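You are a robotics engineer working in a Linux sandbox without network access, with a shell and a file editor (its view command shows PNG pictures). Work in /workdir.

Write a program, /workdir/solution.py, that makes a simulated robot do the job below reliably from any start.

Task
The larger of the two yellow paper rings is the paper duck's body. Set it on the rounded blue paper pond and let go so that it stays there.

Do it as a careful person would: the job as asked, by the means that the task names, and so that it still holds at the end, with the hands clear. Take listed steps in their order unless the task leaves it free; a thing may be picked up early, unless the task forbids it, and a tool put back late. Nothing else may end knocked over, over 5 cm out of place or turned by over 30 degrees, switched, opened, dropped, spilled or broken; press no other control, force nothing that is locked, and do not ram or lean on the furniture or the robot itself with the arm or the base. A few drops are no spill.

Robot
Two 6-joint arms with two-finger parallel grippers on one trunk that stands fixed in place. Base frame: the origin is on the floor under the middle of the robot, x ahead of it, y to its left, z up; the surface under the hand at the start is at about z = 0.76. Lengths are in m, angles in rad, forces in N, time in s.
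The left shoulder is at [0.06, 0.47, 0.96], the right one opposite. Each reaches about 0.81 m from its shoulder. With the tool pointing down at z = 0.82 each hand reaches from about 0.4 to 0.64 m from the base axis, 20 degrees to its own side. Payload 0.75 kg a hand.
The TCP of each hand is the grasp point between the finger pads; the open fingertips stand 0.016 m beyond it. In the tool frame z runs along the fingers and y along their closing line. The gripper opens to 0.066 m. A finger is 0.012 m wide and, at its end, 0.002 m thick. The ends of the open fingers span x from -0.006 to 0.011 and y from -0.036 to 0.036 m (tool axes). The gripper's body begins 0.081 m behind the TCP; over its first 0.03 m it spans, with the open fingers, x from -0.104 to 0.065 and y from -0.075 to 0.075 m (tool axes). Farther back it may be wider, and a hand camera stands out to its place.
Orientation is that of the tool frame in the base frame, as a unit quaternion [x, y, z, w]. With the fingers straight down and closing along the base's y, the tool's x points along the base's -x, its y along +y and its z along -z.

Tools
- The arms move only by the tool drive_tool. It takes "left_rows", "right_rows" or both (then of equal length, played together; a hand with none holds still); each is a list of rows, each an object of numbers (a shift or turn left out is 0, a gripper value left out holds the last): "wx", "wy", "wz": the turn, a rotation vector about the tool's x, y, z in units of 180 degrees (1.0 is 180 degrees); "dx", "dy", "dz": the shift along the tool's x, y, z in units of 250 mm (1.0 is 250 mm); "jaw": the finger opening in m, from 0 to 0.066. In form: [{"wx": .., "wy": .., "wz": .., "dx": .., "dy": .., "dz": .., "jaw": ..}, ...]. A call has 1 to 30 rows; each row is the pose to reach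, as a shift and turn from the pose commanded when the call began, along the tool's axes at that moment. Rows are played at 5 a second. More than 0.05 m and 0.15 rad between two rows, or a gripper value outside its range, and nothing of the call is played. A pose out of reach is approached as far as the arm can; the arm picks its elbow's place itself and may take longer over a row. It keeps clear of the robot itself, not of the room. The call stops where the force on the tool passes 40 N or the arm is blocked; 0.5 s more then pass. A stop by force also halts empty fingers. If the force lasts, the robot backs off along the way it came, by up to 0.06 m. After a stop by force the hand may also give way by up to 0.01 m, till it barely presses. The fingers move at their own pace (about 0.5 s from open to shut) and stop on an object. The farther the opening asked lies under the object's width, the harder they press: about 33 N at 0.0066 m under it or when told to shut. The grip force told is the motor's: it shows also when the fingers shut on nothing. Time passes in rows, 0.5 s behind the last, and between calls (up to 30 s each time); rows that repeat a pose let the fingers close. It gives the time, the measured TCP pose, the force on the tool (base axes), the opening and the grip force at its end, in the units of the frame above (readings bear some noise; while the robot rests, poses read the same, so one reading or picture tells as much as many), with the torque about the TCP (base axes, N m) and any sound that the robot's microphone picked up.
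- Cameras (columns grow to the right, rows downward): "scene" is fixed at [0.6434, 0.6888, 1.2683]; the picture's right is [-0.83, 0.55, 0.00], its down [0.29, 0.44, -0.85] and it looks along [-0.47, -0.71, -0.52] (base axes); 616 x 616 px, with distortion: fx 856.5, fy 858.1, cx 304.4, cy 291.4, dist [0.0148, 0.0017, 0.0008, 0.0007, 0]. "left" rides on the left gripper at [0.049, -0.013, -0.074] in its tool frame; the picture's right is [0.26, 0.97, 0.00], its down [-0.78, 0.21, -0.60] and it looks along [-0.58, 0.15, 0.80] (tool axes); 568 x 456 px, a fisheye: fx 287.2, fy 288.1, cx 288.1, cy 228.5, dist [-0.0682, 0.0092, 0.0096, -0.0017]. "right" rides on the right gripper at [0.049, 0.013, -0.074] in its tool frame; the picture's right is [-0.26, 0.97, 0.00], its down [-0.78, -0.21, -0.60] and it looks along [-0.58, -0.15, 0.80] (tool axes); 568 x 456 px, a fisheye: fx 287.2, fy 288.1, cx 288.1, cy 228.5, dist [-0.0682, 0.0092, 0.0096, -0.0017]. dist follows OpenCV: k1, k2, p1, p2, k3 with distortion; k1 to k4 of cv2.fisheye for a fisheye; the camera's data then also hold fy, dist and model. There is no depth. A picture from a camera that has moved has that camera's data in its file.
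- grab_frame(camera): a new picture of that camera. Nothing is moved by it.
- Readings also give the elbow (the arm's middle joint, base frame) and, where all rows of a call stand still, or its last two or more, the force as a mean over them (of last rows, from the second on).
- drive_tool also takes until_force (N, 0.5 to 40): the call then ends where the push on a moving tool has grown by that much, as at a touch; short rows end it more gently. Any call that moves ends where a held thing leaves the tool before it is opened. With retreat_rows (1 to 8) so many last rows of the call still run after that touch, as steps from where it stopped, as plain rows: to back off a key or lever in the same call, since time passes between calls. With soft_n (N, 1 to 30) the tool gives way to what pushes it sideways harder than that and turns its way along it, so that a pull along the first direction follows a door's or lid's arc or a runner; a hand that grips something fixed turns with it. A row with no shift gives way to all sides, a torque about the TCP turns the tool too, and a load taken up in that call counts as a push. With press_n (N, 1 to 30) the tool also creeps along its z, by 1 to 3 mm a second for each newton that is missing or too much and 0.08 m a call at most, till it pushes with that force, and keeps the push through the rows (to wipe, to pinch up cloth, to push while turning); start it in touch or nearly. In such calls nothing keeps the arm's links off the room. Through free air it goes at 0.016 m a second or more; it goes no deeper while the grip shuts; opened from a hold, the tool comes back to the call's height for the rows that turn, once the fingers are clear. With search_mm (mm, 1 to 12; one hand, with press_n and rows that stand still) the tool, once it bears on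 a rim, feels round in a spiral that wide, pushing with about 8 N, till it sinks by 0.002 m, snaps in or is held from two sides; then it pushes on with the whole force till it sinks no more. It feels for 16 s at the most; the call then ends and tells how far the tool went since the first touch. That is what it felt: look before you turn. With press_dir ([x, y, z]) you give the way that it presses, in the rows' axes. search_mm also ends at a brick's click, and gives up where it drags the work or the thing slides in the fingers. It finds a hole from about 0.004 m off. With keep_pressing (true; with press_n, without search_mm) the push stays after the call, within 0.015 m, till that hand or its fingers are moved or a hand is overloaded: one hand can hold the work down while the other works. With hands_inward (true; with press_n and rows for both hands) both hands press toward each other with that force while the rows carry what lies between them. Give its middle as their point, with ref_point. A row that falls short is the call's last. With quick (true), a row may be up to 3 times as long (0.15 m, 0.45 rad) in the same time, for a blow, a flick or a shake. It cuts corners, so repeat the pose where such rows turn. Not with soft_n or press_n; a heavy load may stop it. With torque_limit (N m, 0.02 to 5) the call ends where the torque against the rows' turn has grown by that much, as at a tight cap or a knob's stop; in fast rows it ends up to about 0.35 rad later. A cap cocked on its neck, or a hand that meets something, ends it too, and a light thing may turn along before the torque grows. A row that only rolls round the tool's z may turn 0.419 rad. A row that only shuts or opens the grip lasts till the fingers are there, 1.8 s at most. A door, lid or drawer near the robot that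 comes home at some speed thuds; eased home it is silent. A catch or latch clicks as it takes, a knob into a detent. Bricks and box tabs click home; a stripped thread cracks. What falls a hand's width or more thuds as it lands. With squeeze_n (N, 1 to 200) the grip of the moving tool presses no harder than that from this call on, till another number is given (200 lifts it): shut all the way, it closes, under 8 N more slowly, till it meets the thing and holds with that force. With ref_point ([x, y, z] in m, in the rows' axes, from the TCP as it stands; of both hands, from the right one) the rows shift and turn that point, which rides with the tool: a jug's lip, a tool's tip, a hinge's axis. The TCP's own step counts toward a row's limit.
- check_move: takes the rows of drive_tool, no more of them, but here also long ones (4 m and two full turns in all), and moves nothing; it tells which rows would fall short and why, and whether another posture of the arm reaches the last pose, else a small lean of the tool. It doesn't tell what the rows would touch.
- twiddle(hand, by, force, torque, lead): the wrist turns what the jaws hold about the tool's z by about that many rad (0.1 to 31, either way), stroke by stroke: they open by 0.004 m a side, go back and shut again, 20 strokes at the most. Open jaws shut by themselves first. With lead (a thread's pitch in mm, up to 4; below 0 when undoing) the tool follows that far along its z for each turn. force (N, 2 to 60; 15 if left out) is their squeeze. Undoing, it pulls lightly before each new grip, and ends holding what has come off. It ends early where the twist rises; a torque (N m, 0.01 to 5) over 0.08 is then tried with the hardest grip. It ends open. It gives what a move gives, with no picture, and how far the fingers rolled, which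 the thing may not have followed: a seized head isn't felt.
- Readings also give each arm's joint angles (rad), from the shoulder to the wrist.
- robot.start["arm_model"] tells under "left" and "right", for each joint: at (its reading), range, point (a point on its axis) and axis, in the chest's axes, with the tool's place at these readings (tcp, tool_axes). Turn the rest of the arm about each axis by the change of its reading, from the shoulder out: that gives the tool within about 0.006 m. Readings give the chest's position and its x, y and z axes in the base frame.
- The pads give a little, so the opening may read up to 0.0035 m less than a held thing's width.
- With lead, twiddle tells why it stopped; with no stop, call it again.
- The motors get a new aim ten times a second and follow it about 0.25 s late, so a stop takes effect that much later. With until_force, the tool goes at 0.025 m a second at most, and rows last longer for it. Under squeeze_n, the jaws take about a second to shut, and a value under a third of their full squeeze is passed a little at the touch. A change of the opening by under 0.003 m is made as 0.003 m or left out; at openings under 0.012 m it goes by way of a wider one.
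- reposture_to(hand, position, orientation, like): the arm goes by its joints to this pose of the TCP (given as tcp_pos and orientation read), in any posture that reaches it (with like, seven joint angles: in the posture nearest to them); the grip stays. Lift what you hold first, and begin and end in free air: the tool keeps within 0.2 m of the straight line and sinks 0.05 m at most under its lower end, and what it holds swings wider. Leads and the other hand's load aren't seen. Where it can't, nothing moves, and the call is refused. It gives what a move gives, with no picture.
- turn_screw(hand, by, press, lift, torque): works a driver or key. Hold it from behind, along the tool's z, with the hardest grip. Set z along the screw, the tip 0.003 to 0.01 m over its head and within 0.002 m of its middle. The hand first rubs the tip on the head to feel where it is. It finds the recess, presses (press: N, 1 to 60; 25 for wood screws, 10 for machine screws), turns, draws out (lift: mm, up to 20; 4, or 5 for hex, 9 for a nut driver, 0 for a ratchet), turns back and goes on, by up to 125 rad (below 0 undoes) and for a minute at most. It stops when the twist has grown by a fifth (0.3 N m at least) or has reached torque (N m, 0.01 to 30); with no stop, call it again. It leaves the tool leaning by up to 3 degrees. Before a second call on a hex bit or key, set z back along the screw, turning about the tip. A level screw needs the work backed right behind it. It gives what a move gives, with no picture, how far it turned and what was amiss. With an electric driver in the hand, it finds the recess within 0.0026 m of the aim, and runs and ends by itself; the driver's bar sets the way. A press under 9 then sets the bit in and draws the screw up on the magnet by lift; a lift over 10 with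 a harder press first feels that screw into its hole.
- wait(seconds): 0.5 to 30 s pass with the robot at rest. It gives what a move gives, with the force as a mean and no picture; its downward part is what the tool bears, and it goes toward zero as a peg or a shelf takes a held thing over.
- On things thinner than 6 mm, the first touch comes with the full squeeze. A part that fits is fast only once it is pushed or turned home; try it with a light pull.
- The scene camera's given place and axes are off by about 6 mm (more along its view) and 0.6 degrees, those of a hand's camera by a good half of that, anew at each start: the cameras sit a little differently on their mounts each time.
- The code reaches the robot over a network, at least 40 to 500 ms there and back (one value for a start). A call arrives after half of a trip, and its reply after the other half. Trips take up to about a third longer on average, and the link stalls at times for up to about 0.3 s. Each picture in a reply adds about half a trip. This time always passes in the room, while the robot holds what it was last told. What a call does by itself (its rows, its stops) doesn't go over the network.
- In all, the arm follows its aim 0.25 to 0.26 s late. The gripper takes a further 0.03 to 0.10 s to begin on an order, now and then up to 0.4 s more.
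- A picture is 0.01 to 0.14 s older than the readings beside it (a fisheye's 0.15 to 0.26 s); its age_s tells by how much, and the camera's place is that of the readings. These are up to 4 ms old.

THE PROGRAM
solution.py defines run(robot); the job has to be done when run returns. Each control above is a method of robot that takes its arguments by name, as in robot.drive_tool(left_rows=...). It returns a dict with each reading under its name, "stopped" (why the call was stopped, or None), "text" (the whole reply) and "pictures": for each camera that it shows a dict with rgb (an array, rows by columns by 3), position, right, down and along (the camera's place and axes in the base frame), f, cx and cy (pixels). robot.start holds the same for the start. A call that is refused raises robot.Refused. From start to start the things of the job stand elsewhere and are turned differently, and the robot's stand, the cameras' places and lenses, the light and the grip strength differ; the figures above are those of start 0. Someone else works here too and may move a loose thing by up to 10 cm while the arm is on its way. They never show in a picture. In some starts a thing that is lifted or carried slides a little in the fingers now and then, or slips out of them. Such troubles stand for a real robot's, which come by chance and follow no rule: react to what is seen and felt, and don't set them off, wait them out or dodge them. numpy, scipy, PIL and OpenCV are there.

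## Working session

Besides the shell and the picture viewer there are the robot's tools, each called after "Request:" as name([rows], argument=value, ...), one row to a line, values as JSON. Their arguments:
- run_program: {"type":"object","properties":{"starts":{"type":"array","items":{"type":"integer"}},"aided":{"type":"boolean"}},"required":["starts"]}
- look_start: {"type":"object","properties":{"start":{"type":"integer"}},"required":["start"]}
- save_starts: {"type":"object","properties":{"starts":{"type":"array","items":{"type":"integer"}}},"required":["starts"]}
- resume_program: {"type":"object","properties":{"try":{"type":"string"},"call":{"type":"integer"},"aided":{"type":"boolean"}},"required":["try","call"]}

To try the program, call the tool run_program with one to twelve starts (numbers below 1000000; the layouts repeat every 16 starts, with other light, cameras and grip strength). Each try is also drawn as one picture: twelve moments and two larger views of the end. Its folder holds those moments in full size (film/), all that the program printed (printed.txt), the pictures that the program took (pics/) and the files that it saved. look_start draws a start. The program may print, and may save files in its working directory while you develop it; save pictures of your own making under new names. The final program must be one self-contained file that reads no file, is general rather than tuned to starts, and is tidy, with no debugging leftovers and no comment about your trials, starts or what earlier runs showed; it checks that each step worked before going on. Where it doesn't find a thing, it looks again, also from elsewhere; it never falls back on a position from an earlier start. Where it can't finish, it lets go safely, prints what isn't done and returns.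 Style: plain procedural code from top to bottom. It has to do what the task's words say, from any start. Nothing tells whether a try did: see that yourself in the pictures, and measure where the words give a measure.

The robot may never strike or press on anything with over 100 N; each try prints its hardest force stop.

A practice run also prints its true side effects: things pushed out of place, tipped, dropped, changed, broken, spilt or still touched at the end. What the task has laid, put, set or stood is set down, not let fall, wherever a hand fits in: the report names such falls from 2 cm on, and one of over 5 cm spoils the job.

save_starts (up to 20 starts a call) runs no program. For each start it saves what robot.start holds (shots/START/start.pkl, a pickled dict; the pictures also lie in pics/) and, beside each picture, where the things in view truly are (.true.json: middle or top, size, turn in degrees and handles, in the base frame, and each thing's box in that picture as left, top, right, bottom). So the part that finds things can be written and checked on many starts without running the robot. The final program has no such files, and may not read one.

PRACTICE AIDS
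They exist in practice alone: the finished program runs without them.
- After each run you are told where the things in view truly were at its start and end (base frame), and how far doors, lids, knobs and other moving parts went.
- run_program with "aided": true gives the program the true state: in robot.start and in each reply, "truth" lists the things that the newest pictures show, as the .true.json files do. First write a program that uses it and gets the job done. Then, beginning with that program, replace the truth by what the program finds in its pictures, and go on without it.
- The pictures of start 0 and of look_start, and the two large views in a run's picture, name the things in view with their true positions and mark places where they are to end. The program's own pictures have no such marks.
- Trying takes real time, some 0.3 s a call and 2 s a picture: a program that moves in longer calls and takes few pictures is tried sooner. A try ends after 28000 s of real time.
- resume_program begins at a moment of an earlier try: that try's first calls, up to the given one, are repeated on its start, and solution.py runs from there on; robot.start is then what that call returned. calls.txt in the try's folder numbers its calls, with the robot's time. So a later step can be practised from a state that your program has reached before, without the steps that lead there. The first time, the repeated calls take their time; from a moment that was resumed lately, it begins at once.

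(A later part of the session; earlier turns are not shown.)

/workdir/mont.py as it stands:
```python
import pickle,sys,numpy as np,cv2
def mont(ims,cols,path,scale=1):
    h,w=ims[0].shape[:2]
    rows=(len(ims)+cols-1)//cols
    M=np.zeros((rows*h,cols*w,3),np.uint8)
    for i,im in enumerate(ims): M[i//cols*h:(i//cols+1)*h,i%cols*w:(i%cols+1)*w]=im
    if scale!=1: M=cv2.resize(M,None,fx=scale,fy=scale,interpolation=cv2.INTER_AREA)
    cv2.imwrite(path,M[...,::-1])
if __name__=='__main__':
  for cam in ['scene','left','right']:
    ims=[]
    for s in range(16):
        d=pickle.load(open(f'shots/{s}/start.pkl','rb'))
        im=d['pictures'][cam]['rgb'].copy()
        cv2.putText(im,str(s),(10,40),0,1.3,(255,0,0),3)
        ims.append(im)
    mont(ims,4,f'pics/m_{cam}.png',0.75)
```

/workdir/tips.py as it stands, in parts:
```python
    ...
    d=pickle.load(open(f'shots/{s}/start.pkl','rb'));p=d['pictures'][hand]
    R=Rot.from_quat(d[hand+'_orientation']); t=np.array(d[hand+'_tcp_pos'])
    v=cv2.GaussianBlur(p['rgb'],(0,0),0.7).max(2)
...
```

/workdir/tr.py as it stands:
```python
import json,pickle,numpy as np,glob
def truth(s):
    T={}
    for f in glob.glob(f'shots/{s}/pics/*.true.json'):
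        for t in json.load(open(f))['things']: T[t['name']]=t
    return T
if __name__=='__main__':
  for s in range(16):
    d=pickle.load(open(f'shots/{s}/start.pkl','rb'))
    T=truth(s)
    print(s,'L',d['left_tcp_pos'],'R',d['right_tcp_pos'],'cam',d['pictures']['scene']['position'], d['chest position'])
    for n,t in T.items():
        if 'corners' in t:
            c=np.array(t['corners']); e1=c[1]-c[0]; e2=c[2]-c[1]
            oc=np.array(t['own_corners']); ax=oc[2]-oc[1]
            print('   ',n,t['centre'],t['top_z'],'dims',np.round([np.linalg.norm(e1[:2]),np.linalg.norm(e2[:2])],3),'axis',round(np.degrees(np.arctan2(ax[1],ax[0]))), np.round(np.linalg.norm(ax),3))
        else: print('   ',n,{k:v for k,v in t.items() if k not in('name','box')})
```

```bash
cd /workdir; cat > main.py <<'E'
"""Set the larger yellow paper ring on the blue paper pond.

The left hand takes the ring across its diameter, squeezing it only a little, carries it low
over the table and sets it down on the middle of the pond. The ring is nearly as wide as the
open jaws and the joints are soft, so the hand's own camera guides and checks every step.
"""
import cv2
import numpy as np
from scipy.optimize import least_squares
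from scipy.spatial import cKDTree
from scipy.spatial.transform import Rotation

TABLE = 0.76
UP = np.array([0.0, 0.0, 1.0])
SHOULDER = np.array([0.06, 0.47, 0.96])
JAW_OPEN = 0.066
FINGERTIPS = np.array([[0.008, -0.033, 0.016], [0.008, 0.033, 0.016]])  # camera-side corners, tool frame
RIGHT_HAND_PARK = np.array([0.33, -0.36, 0.99])
LOOKOUTS = [(0.36, 0.36, -90), (0.30, 0.30, 0), (0.30, 0.10, 0), (0.42, 0.16, -90), (0.40, 0.46, -90)]
LOOKOUT_HEIGHT = 1.0
HOVER = 0.125        # of the TCP over the ring's middle, for a whole view of it
GRIP_DEPTH = 0.014   # of the fingertips beyond the ring's middle
SQUEEZE = 0.82       # share of the ring's diameter left between the jaws
CARRY_LIFT = 0.028
CENTRED = 0.015      # how near to the pond's middle the ring should end
ATTEMPTS = 8


# ---------------------------------------------------------------- camera geometry

def unit(v):
    return v / np.linalg.norm(v, axis=-1, keepdims=True)


def lens(pic):
    matrix = np.array([[pic["f"], 0, pic["cx"]], [0, pic["fy"], pic["cy"]], [0, 0, 1.0]])
    return matrix, np.asarray(pic["dist"], float), np.array([pic["right"], pic["down"], pic["along"]], float)


def rays(pic, pixels):
    matrix, dist, axes = lens(pic)
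    undistort = cv2.fisheye.undistortPoints if pic["model"] == "fisheye" else cv2.undistortPoints
    flat = undistort(np.asarray(pixels, float).reshape(-1, 1, 2), matrix, dist).reshape(-1, 2)
    return unit(np.c_[flat, np.ones(len(flat))] @ axes)


def project(pic, points):
    matrix, dist, axes = lens(pic)
    distort = cv2.fisheye.projectPoints if pic["model"] == "fisheye" else cv2.projectPoints
    local = ((points - pic["position"]) @ axes.T).reshape(-1, 1, 3)
    return distort(local, np.zeros(3), np.zeros(3), matrix, dist)[0].reshape(-1, 2)


def on_level(pic, pixels, z):
    d = rays(pic, pixels)
    return pic["position"] + d * ((z - pic["position"][2]) / np.minimum(d[:, 2], -1e-3))[:, None]


def in_work_area(point):
    return 0.12 < point[0] < 0.7 and abs(point[1]) < 0.65


# ---------------------------------------------------------------- colours and outlines

def colour_masks(pic):
    """Masks of yellow paper, blue paper and dark things such as the fingers."""
    rgb = cv2.GaussianBlur(pic["rgb"], (0, 0), 0.7)
    hue, sat, value = cv2.split(cv2.cvtColor(rgb, cv2.COLOR_RGB2HSV))
    chroma = np.ptp(rgb, axis=2)
    yellow = (hue >= 11) & (hue <= 36) & (sat > 85) & (chroma > 48)
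    blue = (hue >= 97) & (hue <= 114) & (sat > 115) & (chroma > 40)
    return yellow, blue, (value < 90) & ~yellow & ~blue


def patches(mask, cover):
    """The outline of each patch of the mask, and the part of it that isn't at the cover or the border."""
    hidden = cv2.dilate(cover.astype(np.uint8), np.ones((7, 7), np.uint8),
                        borderType=cv2.BORDER_CONSTANT, borderValue=1)
    found = []
    for contour in cv2.findContours(mask.astype(np.uint8), cv2.RETR_EXTERNAL, cv2.CHAIN_APPROX_NONE)[0]:
        outline = contour[:, 0]
        edge = outline[hidden[outline[:, 1], outline[:, 0]] == 0]
        if cv2.contourArea(contour) > 250 and len(edge) >= 30:
            found.append((outline, edge))
    return found


def inside(mask, outline):
    area = np.zeros(mask.shape, np.uint8)
    return cv2.fillPoly(area, [np.round(outline).astype(np.int32)], 1)


def spaced(polygon, count):
    """Evenly spaced points round a closed polygon."""
    loop = np.r_[polygon, polygon[:1]]
    way = np.r_[0, np.cumsum(np.linalg.norm(np.diff(loop, axis=0), axis=1))]
    marks = np.linspace(0, way[-1], count, endpoint=False)
    return np.c_[np.interp(marks, way, loop[:, 0]), np.interp(marks, way, loop[:, 1])]


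def soften(misfit, scale):
    """Residuals whose squares grow only slowly beyond the scale, so that stray points count little."""
    return np.sign(misfit) * scale * np.sqrt(np.log1p((misfit / scale) ** 2))


# ---------------------------------------------------------------- seeing the ring

def stands(ring):
    return abs(ring["axis"][2]) > 0.7


def height_error(ring):
    """How far the ring is over where it would rest on the table."""
    return ring["centre"][2] - TABLE - (ring["length"] / 2 if stands(ring) else ring["radius"])


def across(axis):
    side = unit(np.cross(UP, axis) + [1e-6, 0, 0])
    return side, np.cross(axis, side)


def rims(ring):
    """Points on both rims; a ring in the grip is an oval that is narrower along its 'pinch' vector."""
    side, other = across(ring["axis"])
    angle = np.linspace(0, 2 * np.pi, 48, endpoint=False)[:, None]
    spokes = np.cos(angle) * side + np.sin(angle) * other
    rim = ring["radius"] * spokes
    if "pinch" in ring:
        rim += np.linalg.norm(ring["pinch"]) * spokes - 2 * np.outer(spokes @ unit(ring["pinch"]), ring["pinch"])
    half = ring["axis"] * ring["length"] / 2
    return ring["centre"] + np.r_[rim + half, rim - half]


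def fit_ring(pic, edge, guess, size_sd=0.0004, height_sd=0.005, tilt_sd=0.08):
    """Fits a tube's silhouette to edge pixels.

    The ring returned tells the share of its silhouette that was 'seen' among the edge pixels,
    and the share of the edge pixels that it 'explains'.
    """
    sight = unit(guess["centre"] - pic["position"])
    view = np.array([*across(sight), sight])
    side, other = across(guess["axis"])

    def flatten(directions):
        local = directions @ view.T
        return pic["f"] * local[:, :2] / np.maximum(local[:, 2:], 1e-3)

    def shaped(x):
        return dict(guess, centre=guess["centre"] + x[:3] / 100, axis=unit(guess["axis"] + x[3] * side + x[4] * other),
                    radius=guess["radius"] + x[5] / 100, length=guess["length"] + x[6] / 100)

    def silhouette(ring):
        points = flatten(rims(ring) - pic["position"])
        return points[cv2.convexHull(points.astype(np.float32), returnPoints=False)[:, 0]]

    def misfit(ring, points):
        corners = silhouette(ring)
        steps = np.roll(corners, -1, axis=0) - corners
        normals = unit(np.c_[steps[:, 1], -steps[:, 0]])
        return (points @ normals.T - (corners * normals).sum(axis=1)).max(axis=1) + 0.5

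    def residuals(x, scale):
        ring = shaped(x)
        tilt = ring["axis"] * ([1, 1, 0] if stands(guess) else UP)
        return np.r_[soften(misfit(ring, some), scale) * np.sqrt(15 / len(some)) / slack,
                     height_error(ring) / height_sd, x[5:] / 100 / size_sd, tilt / tilt_sd]

    points = flatten(rays(pic, edge))
    some = points[::max(1, len(points) // 100)]
    apparent = pic["f"] * guess["radius"] / np.linalg.norm(guess["centre"] - pic["position"])
    slack = max(1.0, apparent / 45)
    x = np.zeros(7)
    for scale in (6 * slack, 1.2 * slack):
        x = least_squares(residuals, x, args=(scale,), max_nfev=25, xtol=1e-3, ftol=1e-3).x
    ring = shaped(x)
    ring["seen"] = np.mean(cKDTree(points).query(spaced(silhouette(ring), 100))[0] < 2 * slack)
    ring["explains"] = np.mean(np.abs(misfit(ring, points)) < 1.5 * slack)
    return ring


def is_shaded(pic, yellow, outline):
    """Curved paper goes from light to dark; flat paper is even."""
    core = cv2.erode(inside(yellow, outline) & yellow, np.ones((5, 5), np.uint8)) > 0
    if core.sum() < 50:
        return False
    low, middle, high = np.percentile(cv2.GaussianBlur(pic["rgb"], (0, 0), 1)[core].sum(axis=1), [5, 50, 95])
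    return high - low > 0.13 * middle


def ring_fits(pic, size, size_sd, height_sd):
    """The best tube, lying or standing, for each curved yellow patch on the table."""
    yellow, _, dark = colour_masks(pic)
    axes = [np.array([np.cos(a), np.sin(a), 0]) for a in np.arange(4) * np.pi / 4] + [UP]
    found = []
    for outline, edge in patches(yellow, dark):
        spread = on_level(pic, outline, TABLE + size["radius"])
        middle = spread.mean(axis=0)
        if not in_work_area(middle) or not is_shaded(pic, yellow, outline):
            continue
        # A long patch may be two things that overlap in the picture: try both of its ends too.
        longest = np.linalg.svd(spread - middle, full_matrices=False)[2][0]
        extent = np.ptp(spread @ longest)
        offsets = [0, -extent / 4, extent / 4] if extent > 3.5 * size["radius"] else [0]
        fits = [fit_ring(pic, edge, dict(size, centre=middle + offset * longest, axis=axis), size_sd, height_sd)
                for offset in offsets for axis in axes]
        found.append(max(fits, key=lambda fit: fit["seen"] - 10 * abs(height_error(fit))))
    return found


def measure_rings(pic):
    """The rings of any size that the picture shows clearly, the largest first."""
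    fits = ring_fits(pic, {"radius": 0.025, "length": 0.05}, 0.015, 0.001)
    rings = [fit for fit in fits if fit["seen"] > 0.62 and fit["explains"] > 0.92
             and 0.01 < fit["radius"] < JAW_OPEN / 2 and 0.015 < fit["length"] < 0.075]
    return sorted(rings, key=lambda ring: -ring["radius"])


def fits_well(ring, size):
    return (ring["seen"] > 0.55 and abs(height_error(ring)) < 0.02
            and abs(ring["radius"] / size["radius"] - 1) < 0.05 and abs(ring["length"] / size["length"] - 1) < 0.05)


def find_ring(pic, size):
    """The ring of this size, anywhere in the picture, or None."""
    rings = [fit for fit in ring_fits(pic, size, 0.0004, 0.005) if fits_well(fit, size)]
    return max(rings, key=lambda ring: ring["seen"], default=None)


def refit_ring(pic, guess, **leeway):
    """The ring near where it is expected, fitted to the yellow patch that lies there most, or None."""
    yellow, _, dark = colour_masks(pic)
    expected = inside(yellow, cv2.convexHull(project(pic, rims(guess)).astype(np.float32)))
    overlaps = [((inside(yellow, outline) & expected).sum(), edge) for outline, edge in patches(yellow, dark)]
    overlap, edge = max(overlaps, key=lambda pair: pair[0], default=(0, None))
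    if overlap <= 0.25 * expected.sum():
        return None
    return dict(fit_ring(pic, edge, guess, **leeway), fills=overlap / expected.sum())


# ---------------------------------------------------------------- seeing the pond

def pond_patches(pic):
    """The outline and the free edge, on the table, of each blue patch in the work area."""
    yellow, blue, dark = colour_masks(pic)
    found = [(on_level(pic, outline, TABLE)[:, :2], on_level(pic, edge, TABLE)[:, :2])
             for outline, edge in patches(blue, yellow | dark)]
    return [(outline, edge) for outline, edge in found if in_work_area(outline.mean(axis=0))]


def measure_pond(pic):
    """The middle and the shape of a rounded blue sheet that the picture shows whole, or None."""
    ponds = []
    for outline, edge in pond_patches(pic):
        polygon = outline.astype(np.float32)
        area = cv2.contourArea(polygon)
        box = np.prod(cv2.minAreaRect(polygon)[1])
        convex = area > 0.93 * cv2.contourArea(cv2.convexHull(polygon))
        if len(edge) > 0.98 * len(outline) and convex and 0.003 < area < min(0.05, 0.93 * box):
            moments = cv2.moments(polygon)
            centre = np.array([moments["m10"], moments["m01"]]) / moments["m00"]
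            ponds.append({"centre": centre, "shape": spaced(outline, 300) - centre, "area": area})
    return max(ponds, key=lambda pond: pond["area"], default=None)


def find_pond(pic, pond):
    """The pond's middle, from laying its known shape on whatever shows of its edge, or None."""
    edges = [edge for _, edge in pond_patches(pic)]
    if not edges:
        return None
    edge = np.concatenate(edges)
    some = edge[::max(1, len(edge) // 120)]
    shape = cKDTree(pond["shape"])

    def local(x, points):
        c, s = np.cos(x[2]), np.sin(x[2])
        return (points - x[:2] / 100) @ np.array([[c, -s], [s, c]]) / np.exp(x[3])

    def residuals(x, scale):
        misfit = shape.query(local(x, some))[0] * 1000
        return np.r_[soften(misfit, scale) * np.sqrt(15 / len(some)), x[3] / 0.04]

    fits = []
    for centre in (pond["centre"], np.median(edge, axis=0)):
        for angle in np.arange(8) * np.pi / 4:
            x = np.r_[centre * 100, angle, 0]
            for scale in (15, 2):
                result = least_squares(residuals, x, args=(scale,), max_nfev=20, xtol=1e-3, ftol=1e-3)
                x = result.x
            fits.append((result.cost + 0.5 * (1 - np.cos(x[2])), x))
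    x = min(fits, key=lambda fit: fit[0])[1]
    explains = np.mean(shape.query(local(x, edge))[0] < 0.004)
    seen = np.mean(cKDTree(local(x, edge)).query(pond["shape"])[0] < 0.004)
    return x[:2] / 100 if explains > 0.75 and seen > 0.35 else None


# ---------------------------------------------------------------- moving and looking

def pose(job, hand="left"):
    readings = job["readings"]
    return np.array(readings[hand + "_tcp_pos"]), Rotation.from_quat(readings[hand + "_orientation"])


def facing(ahead, fingers=-UP):
    """The tool orientation with the fingers along the given line and the camera looking ahead."""
    closing = unit(np.cross(ahead, fingers))
    return Rotation.from_matrix(np.column_stack([np.cross(closing, fingers), closing, fingers]))


def play(job, hand, rows):
    """Plays the rows; False if the call was cut short."""
    job["readings"] = job["robot"].drive_tool(**{hand + "_rows": rows})
    if job["readings"]["stopped"]:
        print("move stopped:", job["readings"]["stopped"])
        job["commanded"][hand] = pose(job, hand)[1]
    return not job["readings"]["stopped"]


def move(job, position, turn, step, hand="left"):
    """Commands the difference between the hand's reading and this pose, in rows of about one step."""
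    at, turned = pose(job, hand)
    commanded = job["commanded"][hand]
    change = turn * turned.inv()
    shift = commanded.inv().apply(position - at)
    twist = commanded.inv().apply(change.as_rotvec())
    count = int(np.clip(np.ceil(max(np.linalg.norm(shift) / step, np.linalg.norm(twist) / 0.12)), 1, 29))
    last = np.r_[shift / 0.25, twist / np.pi]
    rows = [dict(zip(("dx", "dy", "dz", "wx", "wy", "wz"), (last * min(1, i / count)).tolist()))
            for i in range(1, count + 2)]
    job["commanded"][hand] = change * commanded
    return play(job, hand, rows)


def reach(job, position, turn, step, within):
    """Moves till the reading is there, as the joints' friction swallows part of each move."""
    for _ in range(4):
        if not move(job, position, turn, step):
            return False
        if np.linalg.norm(pose(job)[0] - position) < within:
            break
    return np.linalg.norm(pose(job)[0] - position) < within + 0.01


def set_jaw(job, opening):
    """Eases the jaws to this opening."""
    now = job["readings"]["left_width"]
    steps = np.linspace(now, opening, int(max(1, abs(opening - now) // 0.005)) + 1)[1:]
    play(job, "left", [{"jaw": float(np.clip(jaw, 0, JAW_OPEN))} for jaw in [*steps, opening, opening]])
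    return abs(job["readings"]["left_width"] - opening) < 0.004


def rise(job):
    """Draws the open hand back along its fingers till it is clear of all that lies on the table."""
    at, turned = pose(job)
    missing = TABLE + 0.14 - at[2]
    if missing > 0.02:
        back = -turned.apply(UP)
        reach(job, at + back * missing / back[2], turned, 0.012, 0.02)


def travel(job, position, turn):
    """Takes the empty hand to a pose high over the table, turning the wrist by way of its middle."""
    rise(job)
    at, turned = pose(job)
    if (turn * turned.inv()).magnitude() > 2:
        halfway = (at + position) / 2
        move(job, halfway, facing(halfway - SHOULDER), 0.03)
    return reach(job, position, turn, 0.03, 0.012)


def sight_fingertips(job, pic):
    """Notes how far the hand's camera truly sits from its given place, from where it sees the open fingertips."""
    at, turned = pose(job)
    rows, columns = np.nonzero(colour_masks(pic)[2])
    eye = turned.inv().apply(pic["position"] - at)
    d = turned.inv().apply(rays(pic, np.c_[columns, rows]))
    d = d[d[:, 2] > 0.3]
    spots = eye + d * ((FINGERTIPS[0, 2] - eye[2]) / d[:, 2:])
    corners = []
    for tip in FINGERTIPS:
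        near = spots[(np.abs(spots - tip) < 0.02).all(axis=1)]
        if len(near) < 100:
            return
        corners.append(near[np.argmax(near[:, 0] - np.sign(tip[1]) * near[:, 1])])
    span = corners[1] - corners[0]
    if abs(span[0]) < 0.002 and abs(span[1] / JAW_OPEN - 1) < 0.2:
        middle = (corners[0] + corners[1]) / 2
        job["mount_errors"].append(FINGERTIPS.mean(axis=0) + (eye - middle) * JAW_OPEN / span[1] - eye)


def look(job, camera, jaws_clear=False):
    pic = job["robot"].grab_frame(camera=camera)["pictures"][camera]
    if camera == "left":
        if jaws_clear:
            sight_fingertips(job, pic)
        if job["mount_errors"]:
            pic["position"] = pic["position"] + pose(job)[1].apply(np.median(job["mount_errors"], axis=0))
    return pic


def views(job):
    """Fresh pictures, for as long as they are asked for: first from here, then from each lookout."""
    for lookout in [None] + LOOKOUTS:
        if lookout:
            x, y, heading = lookout
            ahead = np.array([np.cos(np.radians(heading)), np.sin(np.radians(heading)), 0])
            travel(job, np.array([x, y, LOOKOUT_HEIGHT]), facing(ahead))
        yield look(job, "scene")
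        yield look(job, "left", jaws_clear=True)


# ---------------------------------------------------------------- the steps of the job

def survey(job):
    """Measures the pond, and the larger of two rings that one picture shows together."""
    scene_rings = []
    for pic in views(job):
        job["pond"] = job["pond"] or measure_pond(pic)
        if job["ring"] is None:
            rings = measure_rings(pic)
            if pic["model"] != "fisheye":
                scene_rings += rings
            if len(rings) >= 2 and rings[0]["radius"] > 1.08 * rings[1]["radius"]:
                # The fixed camera's axes are better known, so its measure of that ring is preferred.
                same = [ring for ring in scene_rings if abs(ring["radius"] / rings[0]["radius"] - 1) < 0.12
                        and np.linalg.norm(ring["centre"] - rings[0]["centre"]) < 0.07]
                job["ring"] = same[-1] if same else rings[0]
                job["size"] = {key: job["ring"][key] for key in ("radius", "length")}
        if job["ring"] and job["pond"]:
            return True
    return False


def search_ring(job):
    return next((ring for ring in (find_ring(pic, job["size"]) for pic in views(job)) if ring), None)


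def grip_pose(ring, ahead=None):
    """The TCP and the orientation that put the jaws across the ring, leaning outward if it is far."""
    outward = (ring["centre"] - SHOULDER) * [1, 1, 0]
    lean = np.clip((np.linalg.norm(outward) - 0.55) / 0.2, 0, 0.55)
    fingers = lean * unit(outward) - np.sqrt(1 - lean ** 2) * UP
    ahead = outward if ahead is None else ahead
    if not stands(ring):
        ahead = ring["axis"] * np.copysign(1, ring["axis"] @ ahead)
    turn = facing(ahead, fingers)
    depth = 0 if stands(ring) else GRIP_DEPTH
    position = ring["centre"] + fingers * (depth - FINGERTIPS[0, 2])
    lowest = (position + turn.apply(FINGERTIPS))[:, 2].min() - TABLE - height_error(ring)
    return position + fingers * max(0, 0.009 - lowest) / fingers[2], turn


def hover_over_ring(job):
    """Brings the hand over the ring and returns the ring as seen from there, or None."""
    ring = job["ring"] or search_ring(job)
    for _ in range(5):
        if ring is None:
            break
        position, turn = grip_pose(ring)
        travel(job, position + turn.apply([0.015, 0, -HOVER]), turn)
        seen = find_ring(look(job, "left", jaws_clear=True), job["size"])
        if seen:
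            position, turn = grip_pose(seen, turn.apply([-1, 0, 0]))
            at, turned = pose(job)
            if np.linalg.norm(turn.inv().apply(position - at)[:2]) < 0.045 and (turn * turned.inv()).magnitude() < 0.4:
                return seen
        ring = seen or search_ring(job)
    return None


def straddle(job, ring):
    """Lowers the open jaws round the ring stage by stage, lined up anew at each; returns the ring, or None."""
    stages = [(0.085, 0.015), (0.055, 0.005), (0.036, 0.003), (0.022, 0.0025), (0, 0.004)]
    if stands(ring):
        stages = [(0.085, 0.015), (0.055, 0.003), (ring["length"] / 2 + 0.007, 0.0015), (0, 0.004)]
    for height, leeway in stages:
        for _ in range(6):
            position, turn = grip_pose(ring, pose(job)[1].apply([-1, 0, 0]))
            if not move(job, position + turn.apply([0, 0, -height]), turn, 0.01):
                return None
            pic = look(job, "left", jaws_clear=height > 0.05)
            ring = refit_ring(pic, dict(ring, **job["size"]), height_sd=0.01)
            if ring is None or not fits_well(ring, job["size"]):
                return None
            at, turned = pose(job)
            off = turned.inv().apply(grip_pose(ring)[0] - at) - [0, 0, height]
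            print(f"DBG stage {height} off {np.round(off * 1000, 1)} centre {np.round(ring['centre'], 4)} axis {np.round(ring['axis'], 3)} R {ring['radius']:.4f} L {ring['length']:.4f} seen {ring['seen']:.2f} ex {ring['explains']:.2f}")
            if np.linalg.norm(off[:2]) > 0.012 + height / 4:
                return None
            if abs(off[1]) < leeway and abs(off[0]) < leeway + 0.004 and abs(off[2]) < 0.004 + height / 10:
                break
        else:
            return None
    return ring


def held_ring(job, pic):
    """The ring as it now sits between the jaws, or None if it isn't there."""
    at, turned = pose(job)
    grip = job["grip"]
    expected = dict(job["size"], centre=at + turned.apply(grip["centre"]), axis=turned.apply(grip["axis"]),
                    pinch=turned.apply([0, (1 - SQUEEZE) * job["size"]["radius"], 0]))
    ring = refit_ring(pic, expected, size_sd=0.0002, height_sd=1, tilt_sd=0.5)
    if ring is None:
        return None
    slid = turned.inv().apply(ring["centre"] - at)
    print(f"DBG held {np.round(slid * 1000, 1)} axis {np.round(turned.inv().apply(ring['axis']), 2)} seen {ring['seen']:.2f} fills {ring['fills']:.2f} tcp {at}")
    if ring["seen"] > 0.45:
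        if slid[2] > FINGERTIPS[0, 2] + 0.002 or abs(slid[1]) > 0.008:
            return None
        grip.update(centre=slid, axis=turned.inv().apply(ring["axis"]))
        return ring
    return expected if ring["fills"] > 0.8 else None


def pick_up(job):
    """Grips the ring where it lies; True if it is between the jaws."""
    ring = hover_over_ring(job)
    job["ring"] = None
    ring = ring and straddle(job, ring)
    if not ring:
        return False
    at, turned = pose(job)
    job["grip"] = {"centre": turned.inv().apply(ring["centre"] - at), "axis": turned.inv().apply(ring["axis"]),
                   "tcp_height": at[2], "turn": turned, "ring_height": ring["centre"][2]}
    ring = set_jaw(job, SQUEEZE * 2 * job["size"]["radius"]) and held_ring(job, look(job, "left"))
    if ring:
        job["grip"]["ring_height"] = ring["centre"][2]
    return bool(ring)


def ring_to(job, xy, lift, step, within):
    """Brings the held ring's middle over this point, so much higher than it lay."""
    grip = job["grip"]
    position = np.r_[xy, grip["ring_height"] + lift] - grip["turn"].apply(grip["centre"])
    position[2] = max(position[2], grip["tcp_height"] - 0.003)
    return reach(job, position, grip["turn"], step, within)


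def ring_place(job):
    at, turned = pose(job)
    return (at + turned.apply(job["grip"]["centre"]))[:2]


def carry(job):
    """Carries the ring, in short legs, to right over the pond's middle; True if it is there and still held."""
    pond = job["pond"]
    if not (ring_to(job, ring_place(job), CARRY_LIFT, 0.008, 0.008) and held_ring(job, look(job, "left"))):
        return False
    for _ in range(12):
        way = pond["centre"] - ring_place(job)
        leg = way / max(1, np.ceil(np.linalg.norm(way) / 0.11))
        if not ring_to(job, ring_place(job) + leg, CARRY_LIFT, 0.012, 0.008):
            return False
        pic = look(job, "left")
        if not held_ring(job, pic):
            return False
        if np.linalg.norm(pond["centre"] - ring_place(job)) < 0.03:
            centre = find_pond(pic, pond)
            print("DBG pond", centre, "ring", ring_place(job))
            if centre is not None and np.linalg.norm(centre - ring_place(job)) < 0.015:
                pond["centre"] = centre
                return True
            if centre is None:
                centre = find_pond(look(job, "scene"), pond)
            if centre is None:
                return False
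            pond["centre"] = centre
    return False


def set_down(job, xy):
    """Lowers the held ring on to this point; True if it was still held when it got there."""
    return (ring_to(job, xy, 0.009, 0.006, 0.004) and bool(held_ring(job, look(job, "left")))
            and ring_to(job, xy, -0.001, 0.004, 0.003))


def let_go(job):
    """Opens the jaws and lifts the hand clear; a ring that is still held aloft is lowered first."""
    if job["grip"] and pose(job)[0][2] > job["grip"]["tcp_height"] + 0.008 and held_ring(job, look(job, "left")):
        ring_to(job, ring_place(job), 0, 0.005, 0.004)
    job["grip"] = None
    if job["readings"]["left_width"] < JAW_OPEN - 0.002:
        set_jaw(job, JAW_OPEN)
    rise(job)


def search_pond(job):
    for pic in views(job):
        centre = find_pond(pic, job["pond"])
        if centre is not None:
            job["pond"]["centre"] = centre
            return True
    return False


def rests_on_pond(job):
    """Whether the freed ring lies still near the pond's middle."""
    job["readings"] = job["robot"].wait(seconds=1.5)
    last = None
    for pic in views(job):
        ring, centre = find_ring(pic, job["size"]), find_pond(pic, job["pond"])
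        print("DBG check", pic["model"], ring and (ring["centre"], ring["seen"]), centre)
        if ring and centre is not None:
            job["ring"], job["pond"]["centre"] = ring, centre
            off = np.linalg.norm(ring["centre"][:2] - centre)
            print(f"the ring lies {off * 1000:.0f} mm from the pond's middle")
            return off < CENTRED
    return False


def do_job(job):
    """Returns what is left undone, or None."""
    move(job, RIGHT_HAND_PARK, pose(job, "right")[1], 0.03, hand="right")
    if not survey(job):
        return "the two rings and the pond were not all found"
    for _ in range(ATTEMPTS):
        placed = pick_up(job) and carry(job) and set_down(job, job["pond"]["centre"])
        let_go(job)
        if placed and rests_on_pond(job):
            return None
        print("the ring isn't set on the pond yet; looking again")
        if not search_pond(job):
            return "the pond was not found again"
    return "the large ring could not be set on the pond"


def run(robot):
    job = {"robot": robot, "readings": robot.start, "mount_errors": [],
           "ring": None, "size": None, "pond": None, "grip": None}
    job["commanded"] = {hand: pose(job, hand)[1] for hand in ("left", "right")}
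    try:
        undone = do_job(job)
    except robot.Refused as refusal:
        undone = f"a move was refused: {refusal}"
        let_go(job)
    print("DBG mount", np.round(np.array(job["mount_errors"]) * 1000, 1).tolist(), job["size"])
    print(f"not done: {undone}" if undone else "done: the large ring rests on the pond")
E
cat > shim.py <<'E'


# practice-only logging
import pickle as _pickle, types as _types, copy as _copy
_run = run
def run(robot):
    log = [('start', None, robot.start)]
    def wrap(name):
        def call(**kw):
            r = getattr(robot, name)(**kw)
            log.append((name, kw, _copy.deepcopy(r)))
            if name == 'drive_tool':
                h = 'left' if 'left_rows' in kw else 'right'
                print('   mv', h, len(log) - 1, 't', r['clock'], 'rows', len(kw[h + '_rows']), r[h + '_tcp_pos'], r[h + '_width'], r['stopped'] or '')
            for t in r.get('truth', []):
                if t['name'] == 'large paper ring' and name == 'grab_frame':
                    c = np.mean(t['corners'], axis=0)
                    print('   true', len(log) - 1, np.round(c, 4), t['top_z'])
            return r
        return call
    proxy = _types.SimpleNamespace(start=robot.start, Refused=robot.Refused, **{n: wrap(n) for n in ('drive_tool', 'grab_frame', 'wait', 'check_move')})
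    try:
        globals().get('practice', _run)(proxy)
    finally:
        _pickle.dump(log, open('log.pkl', 'wb'))
E
cat > t3.py <<'E'
import pickle,time,sys,numpy as np
import main as M
from tr import truth
size={'radius':0.0292,'length':0.0564}
bad=0; two=0; n={'scene':0,'left':0,'right':0}; pn=dict(n); tm=0
for s in range(56):
    d=pickle.load(open(f'shots/{s}/start.pkl','rb')); T=truth(s)
    c=np.array(T['large paper ring']['centre'][:2]); sm=np.array(T['small paper ring']['centre'][:2]); g=np.array(T['blue paper pond']['centre'][:2])
    pond=M.measure_pond(d['pictures']['scene'])
    if pond is None: print(s,'no pond')
    for cam,p in d['pictures'].items():
        t=time.time(); R=M.measure_rings(p); r=M.find_ring(p,size); tm=max(tm,time.time()-t)
        for q in R:
            e=min(np.linalg.norm(q['centre'][:2]-c),np.linalg.norm(q['centre'][:2]-sm))
            if e>0.06: print(s,cam,'false measured',q)
        if cam=='scene':
            if len(R)!=2: print(s,'scene rings',[round(q['radius'],4) for q in R])
            if r is None: print(s,'scene: not found')
        if r:
            n[cam]+=1
            if np.linalg.norm(r['centre'][:2]-c)>0.06: print(s,cam,'FALSE',r)
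        if pond:
            pc=M.find_pond(p,pond)
            if pc is not None:
                pn[cam]+=1
                if np.linalg.norm(pc-g)>0.035: print(s,cam,'pond off',pc-g)
print(n,pn,tm)
E
time python3 t3.py
```

```text
3 no pond
5 scene rings [np.float64(0.0296)]
7 right pond off [-0.0090066   0.03510158]
11 no pond
14 scene rings [np.float64(0.0291)]
15 scene rings [np.float64(0.0284)]
17 scene rings []
17 scene: not found
25 left false measured {'radius': np.float64(0.024136734967334268), 'length': np.float64(0.026578671702352313), 'centre': array([0.33313364, 0.01330914, 0.78412847]), 'axis': array([ 0.95726783, -0.28853244,  0.01968069]), 'seen': np.float64(0.74), 'explains': np.float64(0.9827586206896551)}
27 scene rings [np.float64(0.0293)]
28 scene rings [np.float64(0.029)]
29 no pond
30 scene rings [np.float64(0.029)]
30 left pond off [ 0.01957539 -0.03299763]
31 no pond
31 scene rings [np.float64(0.0293)]
32 scene rings [np.float64(0.0293)]
34 no pond
36 no pond
36 right FALSE {'radius': np.float64(0.02902990084067988), 'length': np.float64(0.05634404601896181), 'centre': array([ 0.35532273, -0.03249335,  0.78401798]), 'axis': array([ 0.12096637,  0.9886705 , -0.0888694 ]), 'seen': np.float64(0.62), 'explains': np.float64(0.6954545454545454)}
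37 right pond off [ 0.03334445 -0.0132011 ]
40 no pond
41 scene rings [np.float64(0.0286)]
42 scene rings [np.float64(0.0292)]
43 no pond
43 scene rings []
43 scene: not found
44 no pond
44 scene rings []
44 scene: not found
45 scene rings [np.float64(0.0296)]
46 left pond off [ 0.0293348  -0.03084712]
47 scene rings [np.float64(0.0297)]
49 scene rings [np.float64(0.0293)]
52 no pond
52 right FALSE {'radius': np.float64(0.02903716506941724), 'length': np.float64(0.05633996525012746), 'centre': array([ 0.3554242 , -0.03344109,  0.78405173]), 'axis': array([ 0.13468173,  0.98625885, -0.0956782 ]), 'seen': np.float64(0.62), 'explains': np.float64(0.6944444444444444)}
{'scene': 53, 'left': 24, 'right': 38} {'scene': 46, 'left': 46, 'right': 39} 3.132563591003418
real	2m44.065s
user	2m41.567s
sys	0m1.312s
```

```bash
cd /workdir; python3 -c "
import pickle,cv2,numpy as np
from mont import mont
ims=[]
for s in (3,11,17,27,28,29,31,32,34,36,40,41,42,43,44,52):
    im=pickle.load(open(f'shots/{s}/start.pkl','rb'))['pictures']['scene']['rgb'].copy(); cv2.putText(im,str(s),(10,40),0,1.3,(255,0,0),3); ims.append(im)
mont(ims,4,'pics/a.png',0.55)
"
```

```text
(no output)
```

View /workdir/pics/a.png

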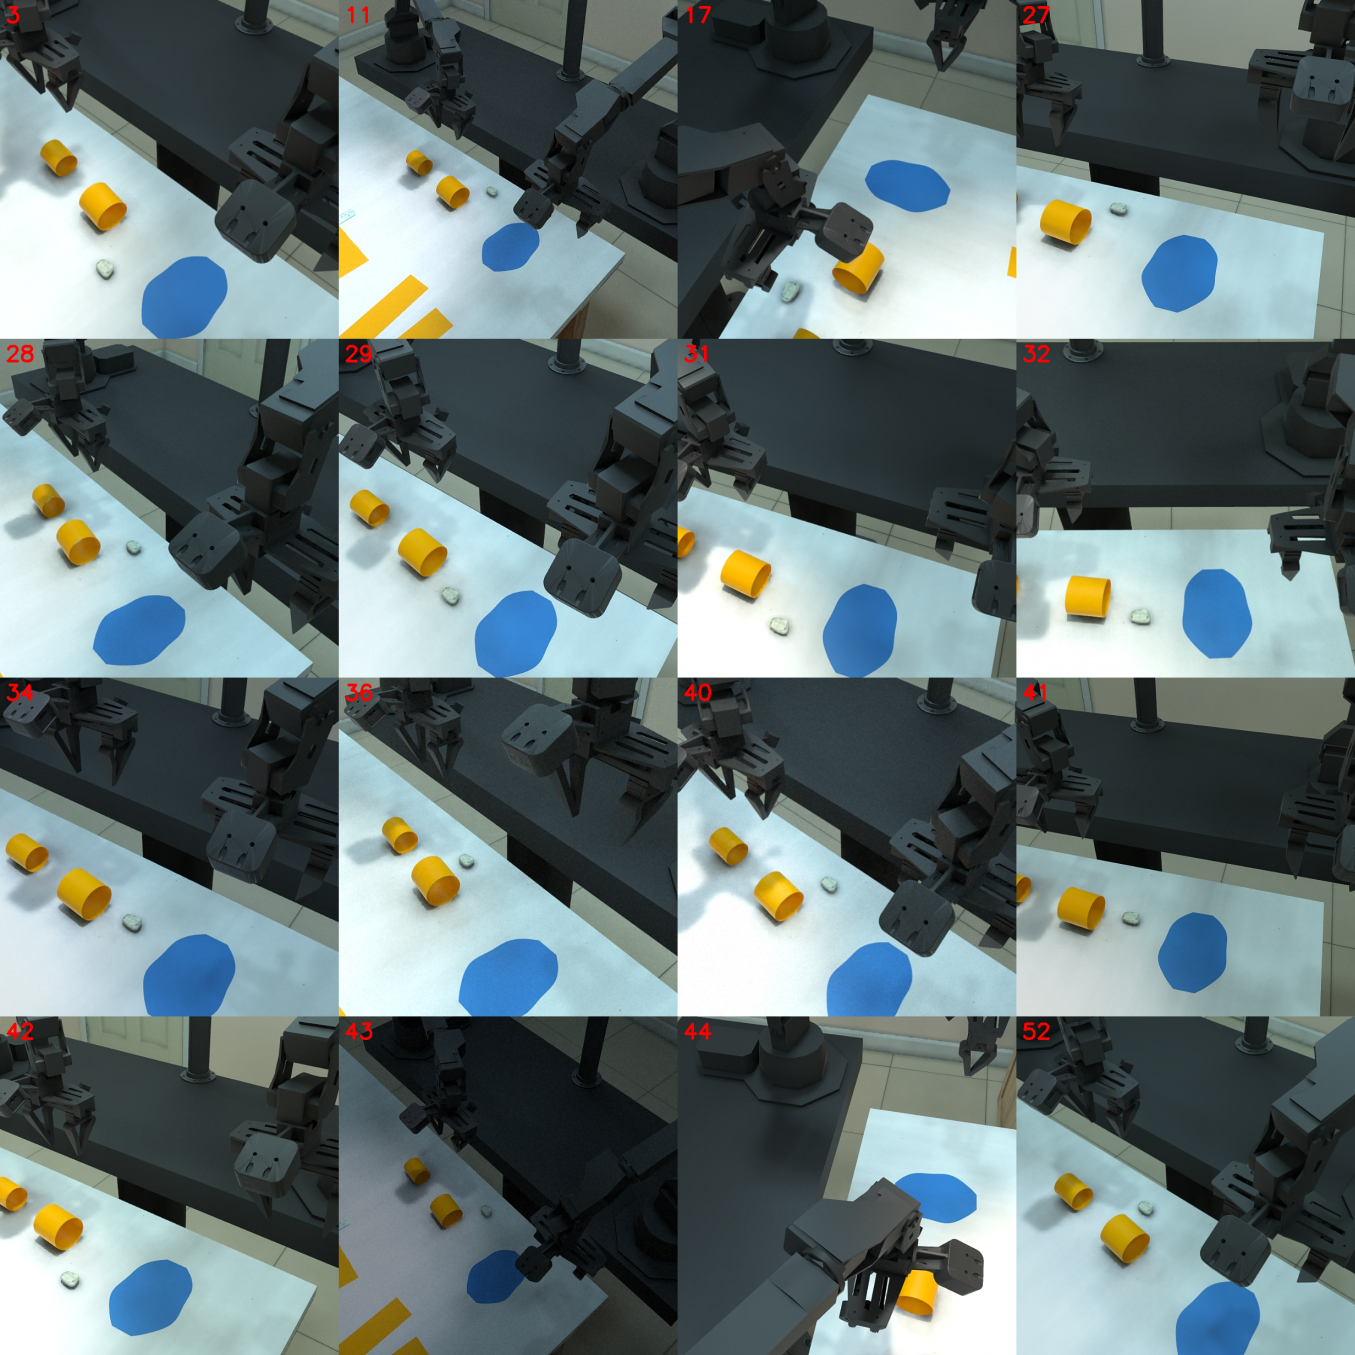

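```bash
cd /workdir; python3 - <<'E'
s=open('main.py').read()
def rep(a,b):
    global s
    assert s.count(a)==1,(s.count(a),a)
    s=s.replace(a,b)
rep('''    rgb = cv2.GaussianBlur(pic["rgb"], (0, 0), 0.7)
    hue,''','''    white = max(np.percentile(pic["rgb"].min(axis=2), 90), 20)
    rgb = cv2.GaussianBlur(pic["rgb"].astype(np.float32), (0, 0), 0.7) * max(1, 220 / white)
    rgb = (rgb * 255 / np.maximum(rgb.max(axis=2, keepdims=True), 255)).astype(np.uint8)
    hue,''')
rep('''def is_shaded(pic, yellow, outline):''','''def silhouette_mask(pic, ring):
    return inside(pic, cv2.convexHull(project(pic, rims(ring)).astype(np.float32)))


def share_filled(pic, ring, mask):
    area = silhouette_mask(pic, ring)
    return (area & mask).sum() / max(1, area.sum())


def is_shaded(pic, yellow, outline):''')
rep('''def inside(mask, outline):
    area = np.zeros(mask.shape, np.uint8)
    return cv2.fillPoly(area, [np.round(outline).astype(np.int32)], 1)''','''def inside(pic, outline):
    area = np.zeros(pic["rgb"].shape[:2], np.uint8)
    return cv2.fillPoly(area, [np.round(np.clip(outline, -9999, 9999)).astype(np.int32)], 1)''')
rep('inside(yellow, outline) & yellow','inside(pic, outline) & yellow')
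rep('''        found.append(max(fits, key=lambda fit: fit["seen"] - 10 * abs(height_error(fit))))
''','''        allowed = inside(pic, outline) | dark
        for fit in fits:
            fit["filled"] = share_filled(pic, fit, allowed)
        found.append(max(fits, key=lambda fit: fit["seen"] + 2 * fit["filled"] - 10 * abs(height_error(fit))))
''')
rep('''    return (ring["seen"] > 0.55 and abs(height_error(ring)) < 0.02
''','''    return (ring["seen"] > 0.55 and ring["filled"] > 0.92 and abs(height_error(ring)) < 0.02
''')
rep('''    expected = inside(yellow, cv2.convexHull(project(pic, rims(guess)).astype(np.float32)))
    overlaps = [((inside(yellow, outline) & expected).sum(), edge) for outline, edge in patches(yellow, dark)]
    overlap, edge = max(overlaps, key=lambda pair: pair[0], default=(0, None))
    if overlap <= 0.25 * expected.sum():
        return None
    return dict(fit_ring(pic, edge, guess, **leeway), fills=overlap / expected.sum())
''','''    choices = [(share_filled(pic, guess, inside(pic, outline)), outline, edge) for outline, edge in patches(yellow, dark)]
    overlap, outline, edge = max(choices, key=lambda choice: choice[0], default=(0, None, None))
    if overlap < 0.25:
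        return None
    ring = fit_ring(pic, edge, guess, **leeway)
    return dict(ring, overlap=overlap, filled=share_filled(pic, ring, inside(pic, outline) | dark))
''')
rep("fills {ring['fills']:.2f}","overlap {ring['overlap']:.2f} filled {ring['filled']:.2f}")
rep('ring["fills"] > 0.8','ring["overlap"] > 0.8')
rep("ex {ring['explains']:.2f}","ex {ring['explains']:.2f} fill {ring['filled']:.2f}")
open('main.py','w').write(s)
E
cat main.py shim.py > solution.py; sed -i 's/for s in range(56)/for s in (17,28,36,43,44,52,25)/' t3.py; python3 t3.py
```

```text
17 scene rings []
17 scene: not found
28 scene rings [np.float64(0.029)]
36 no pond
43 no pond
44 no pond
44 scene rings []
44 scene: not found
52 no pond
25 left false measured {'radius': np.float64(0.02430951984255431), 'length': np.float64(0.02640876088622277), 'centre': array([0.33302741, 0.01326356, 0.78430123]), 'axis': array([ 0.95357718, -0.3004048 ,  0.02115443]), 'seen': np.float64(0.74), 'explains': np.float64(0.9827586206896551), 'filled': np.float64(0.9359534206695779)}
{'scene': 5, 'left': 3, 'right': 2} {'scene': 3, 'left': 3, 'right': 0} 2.284912586212158
```

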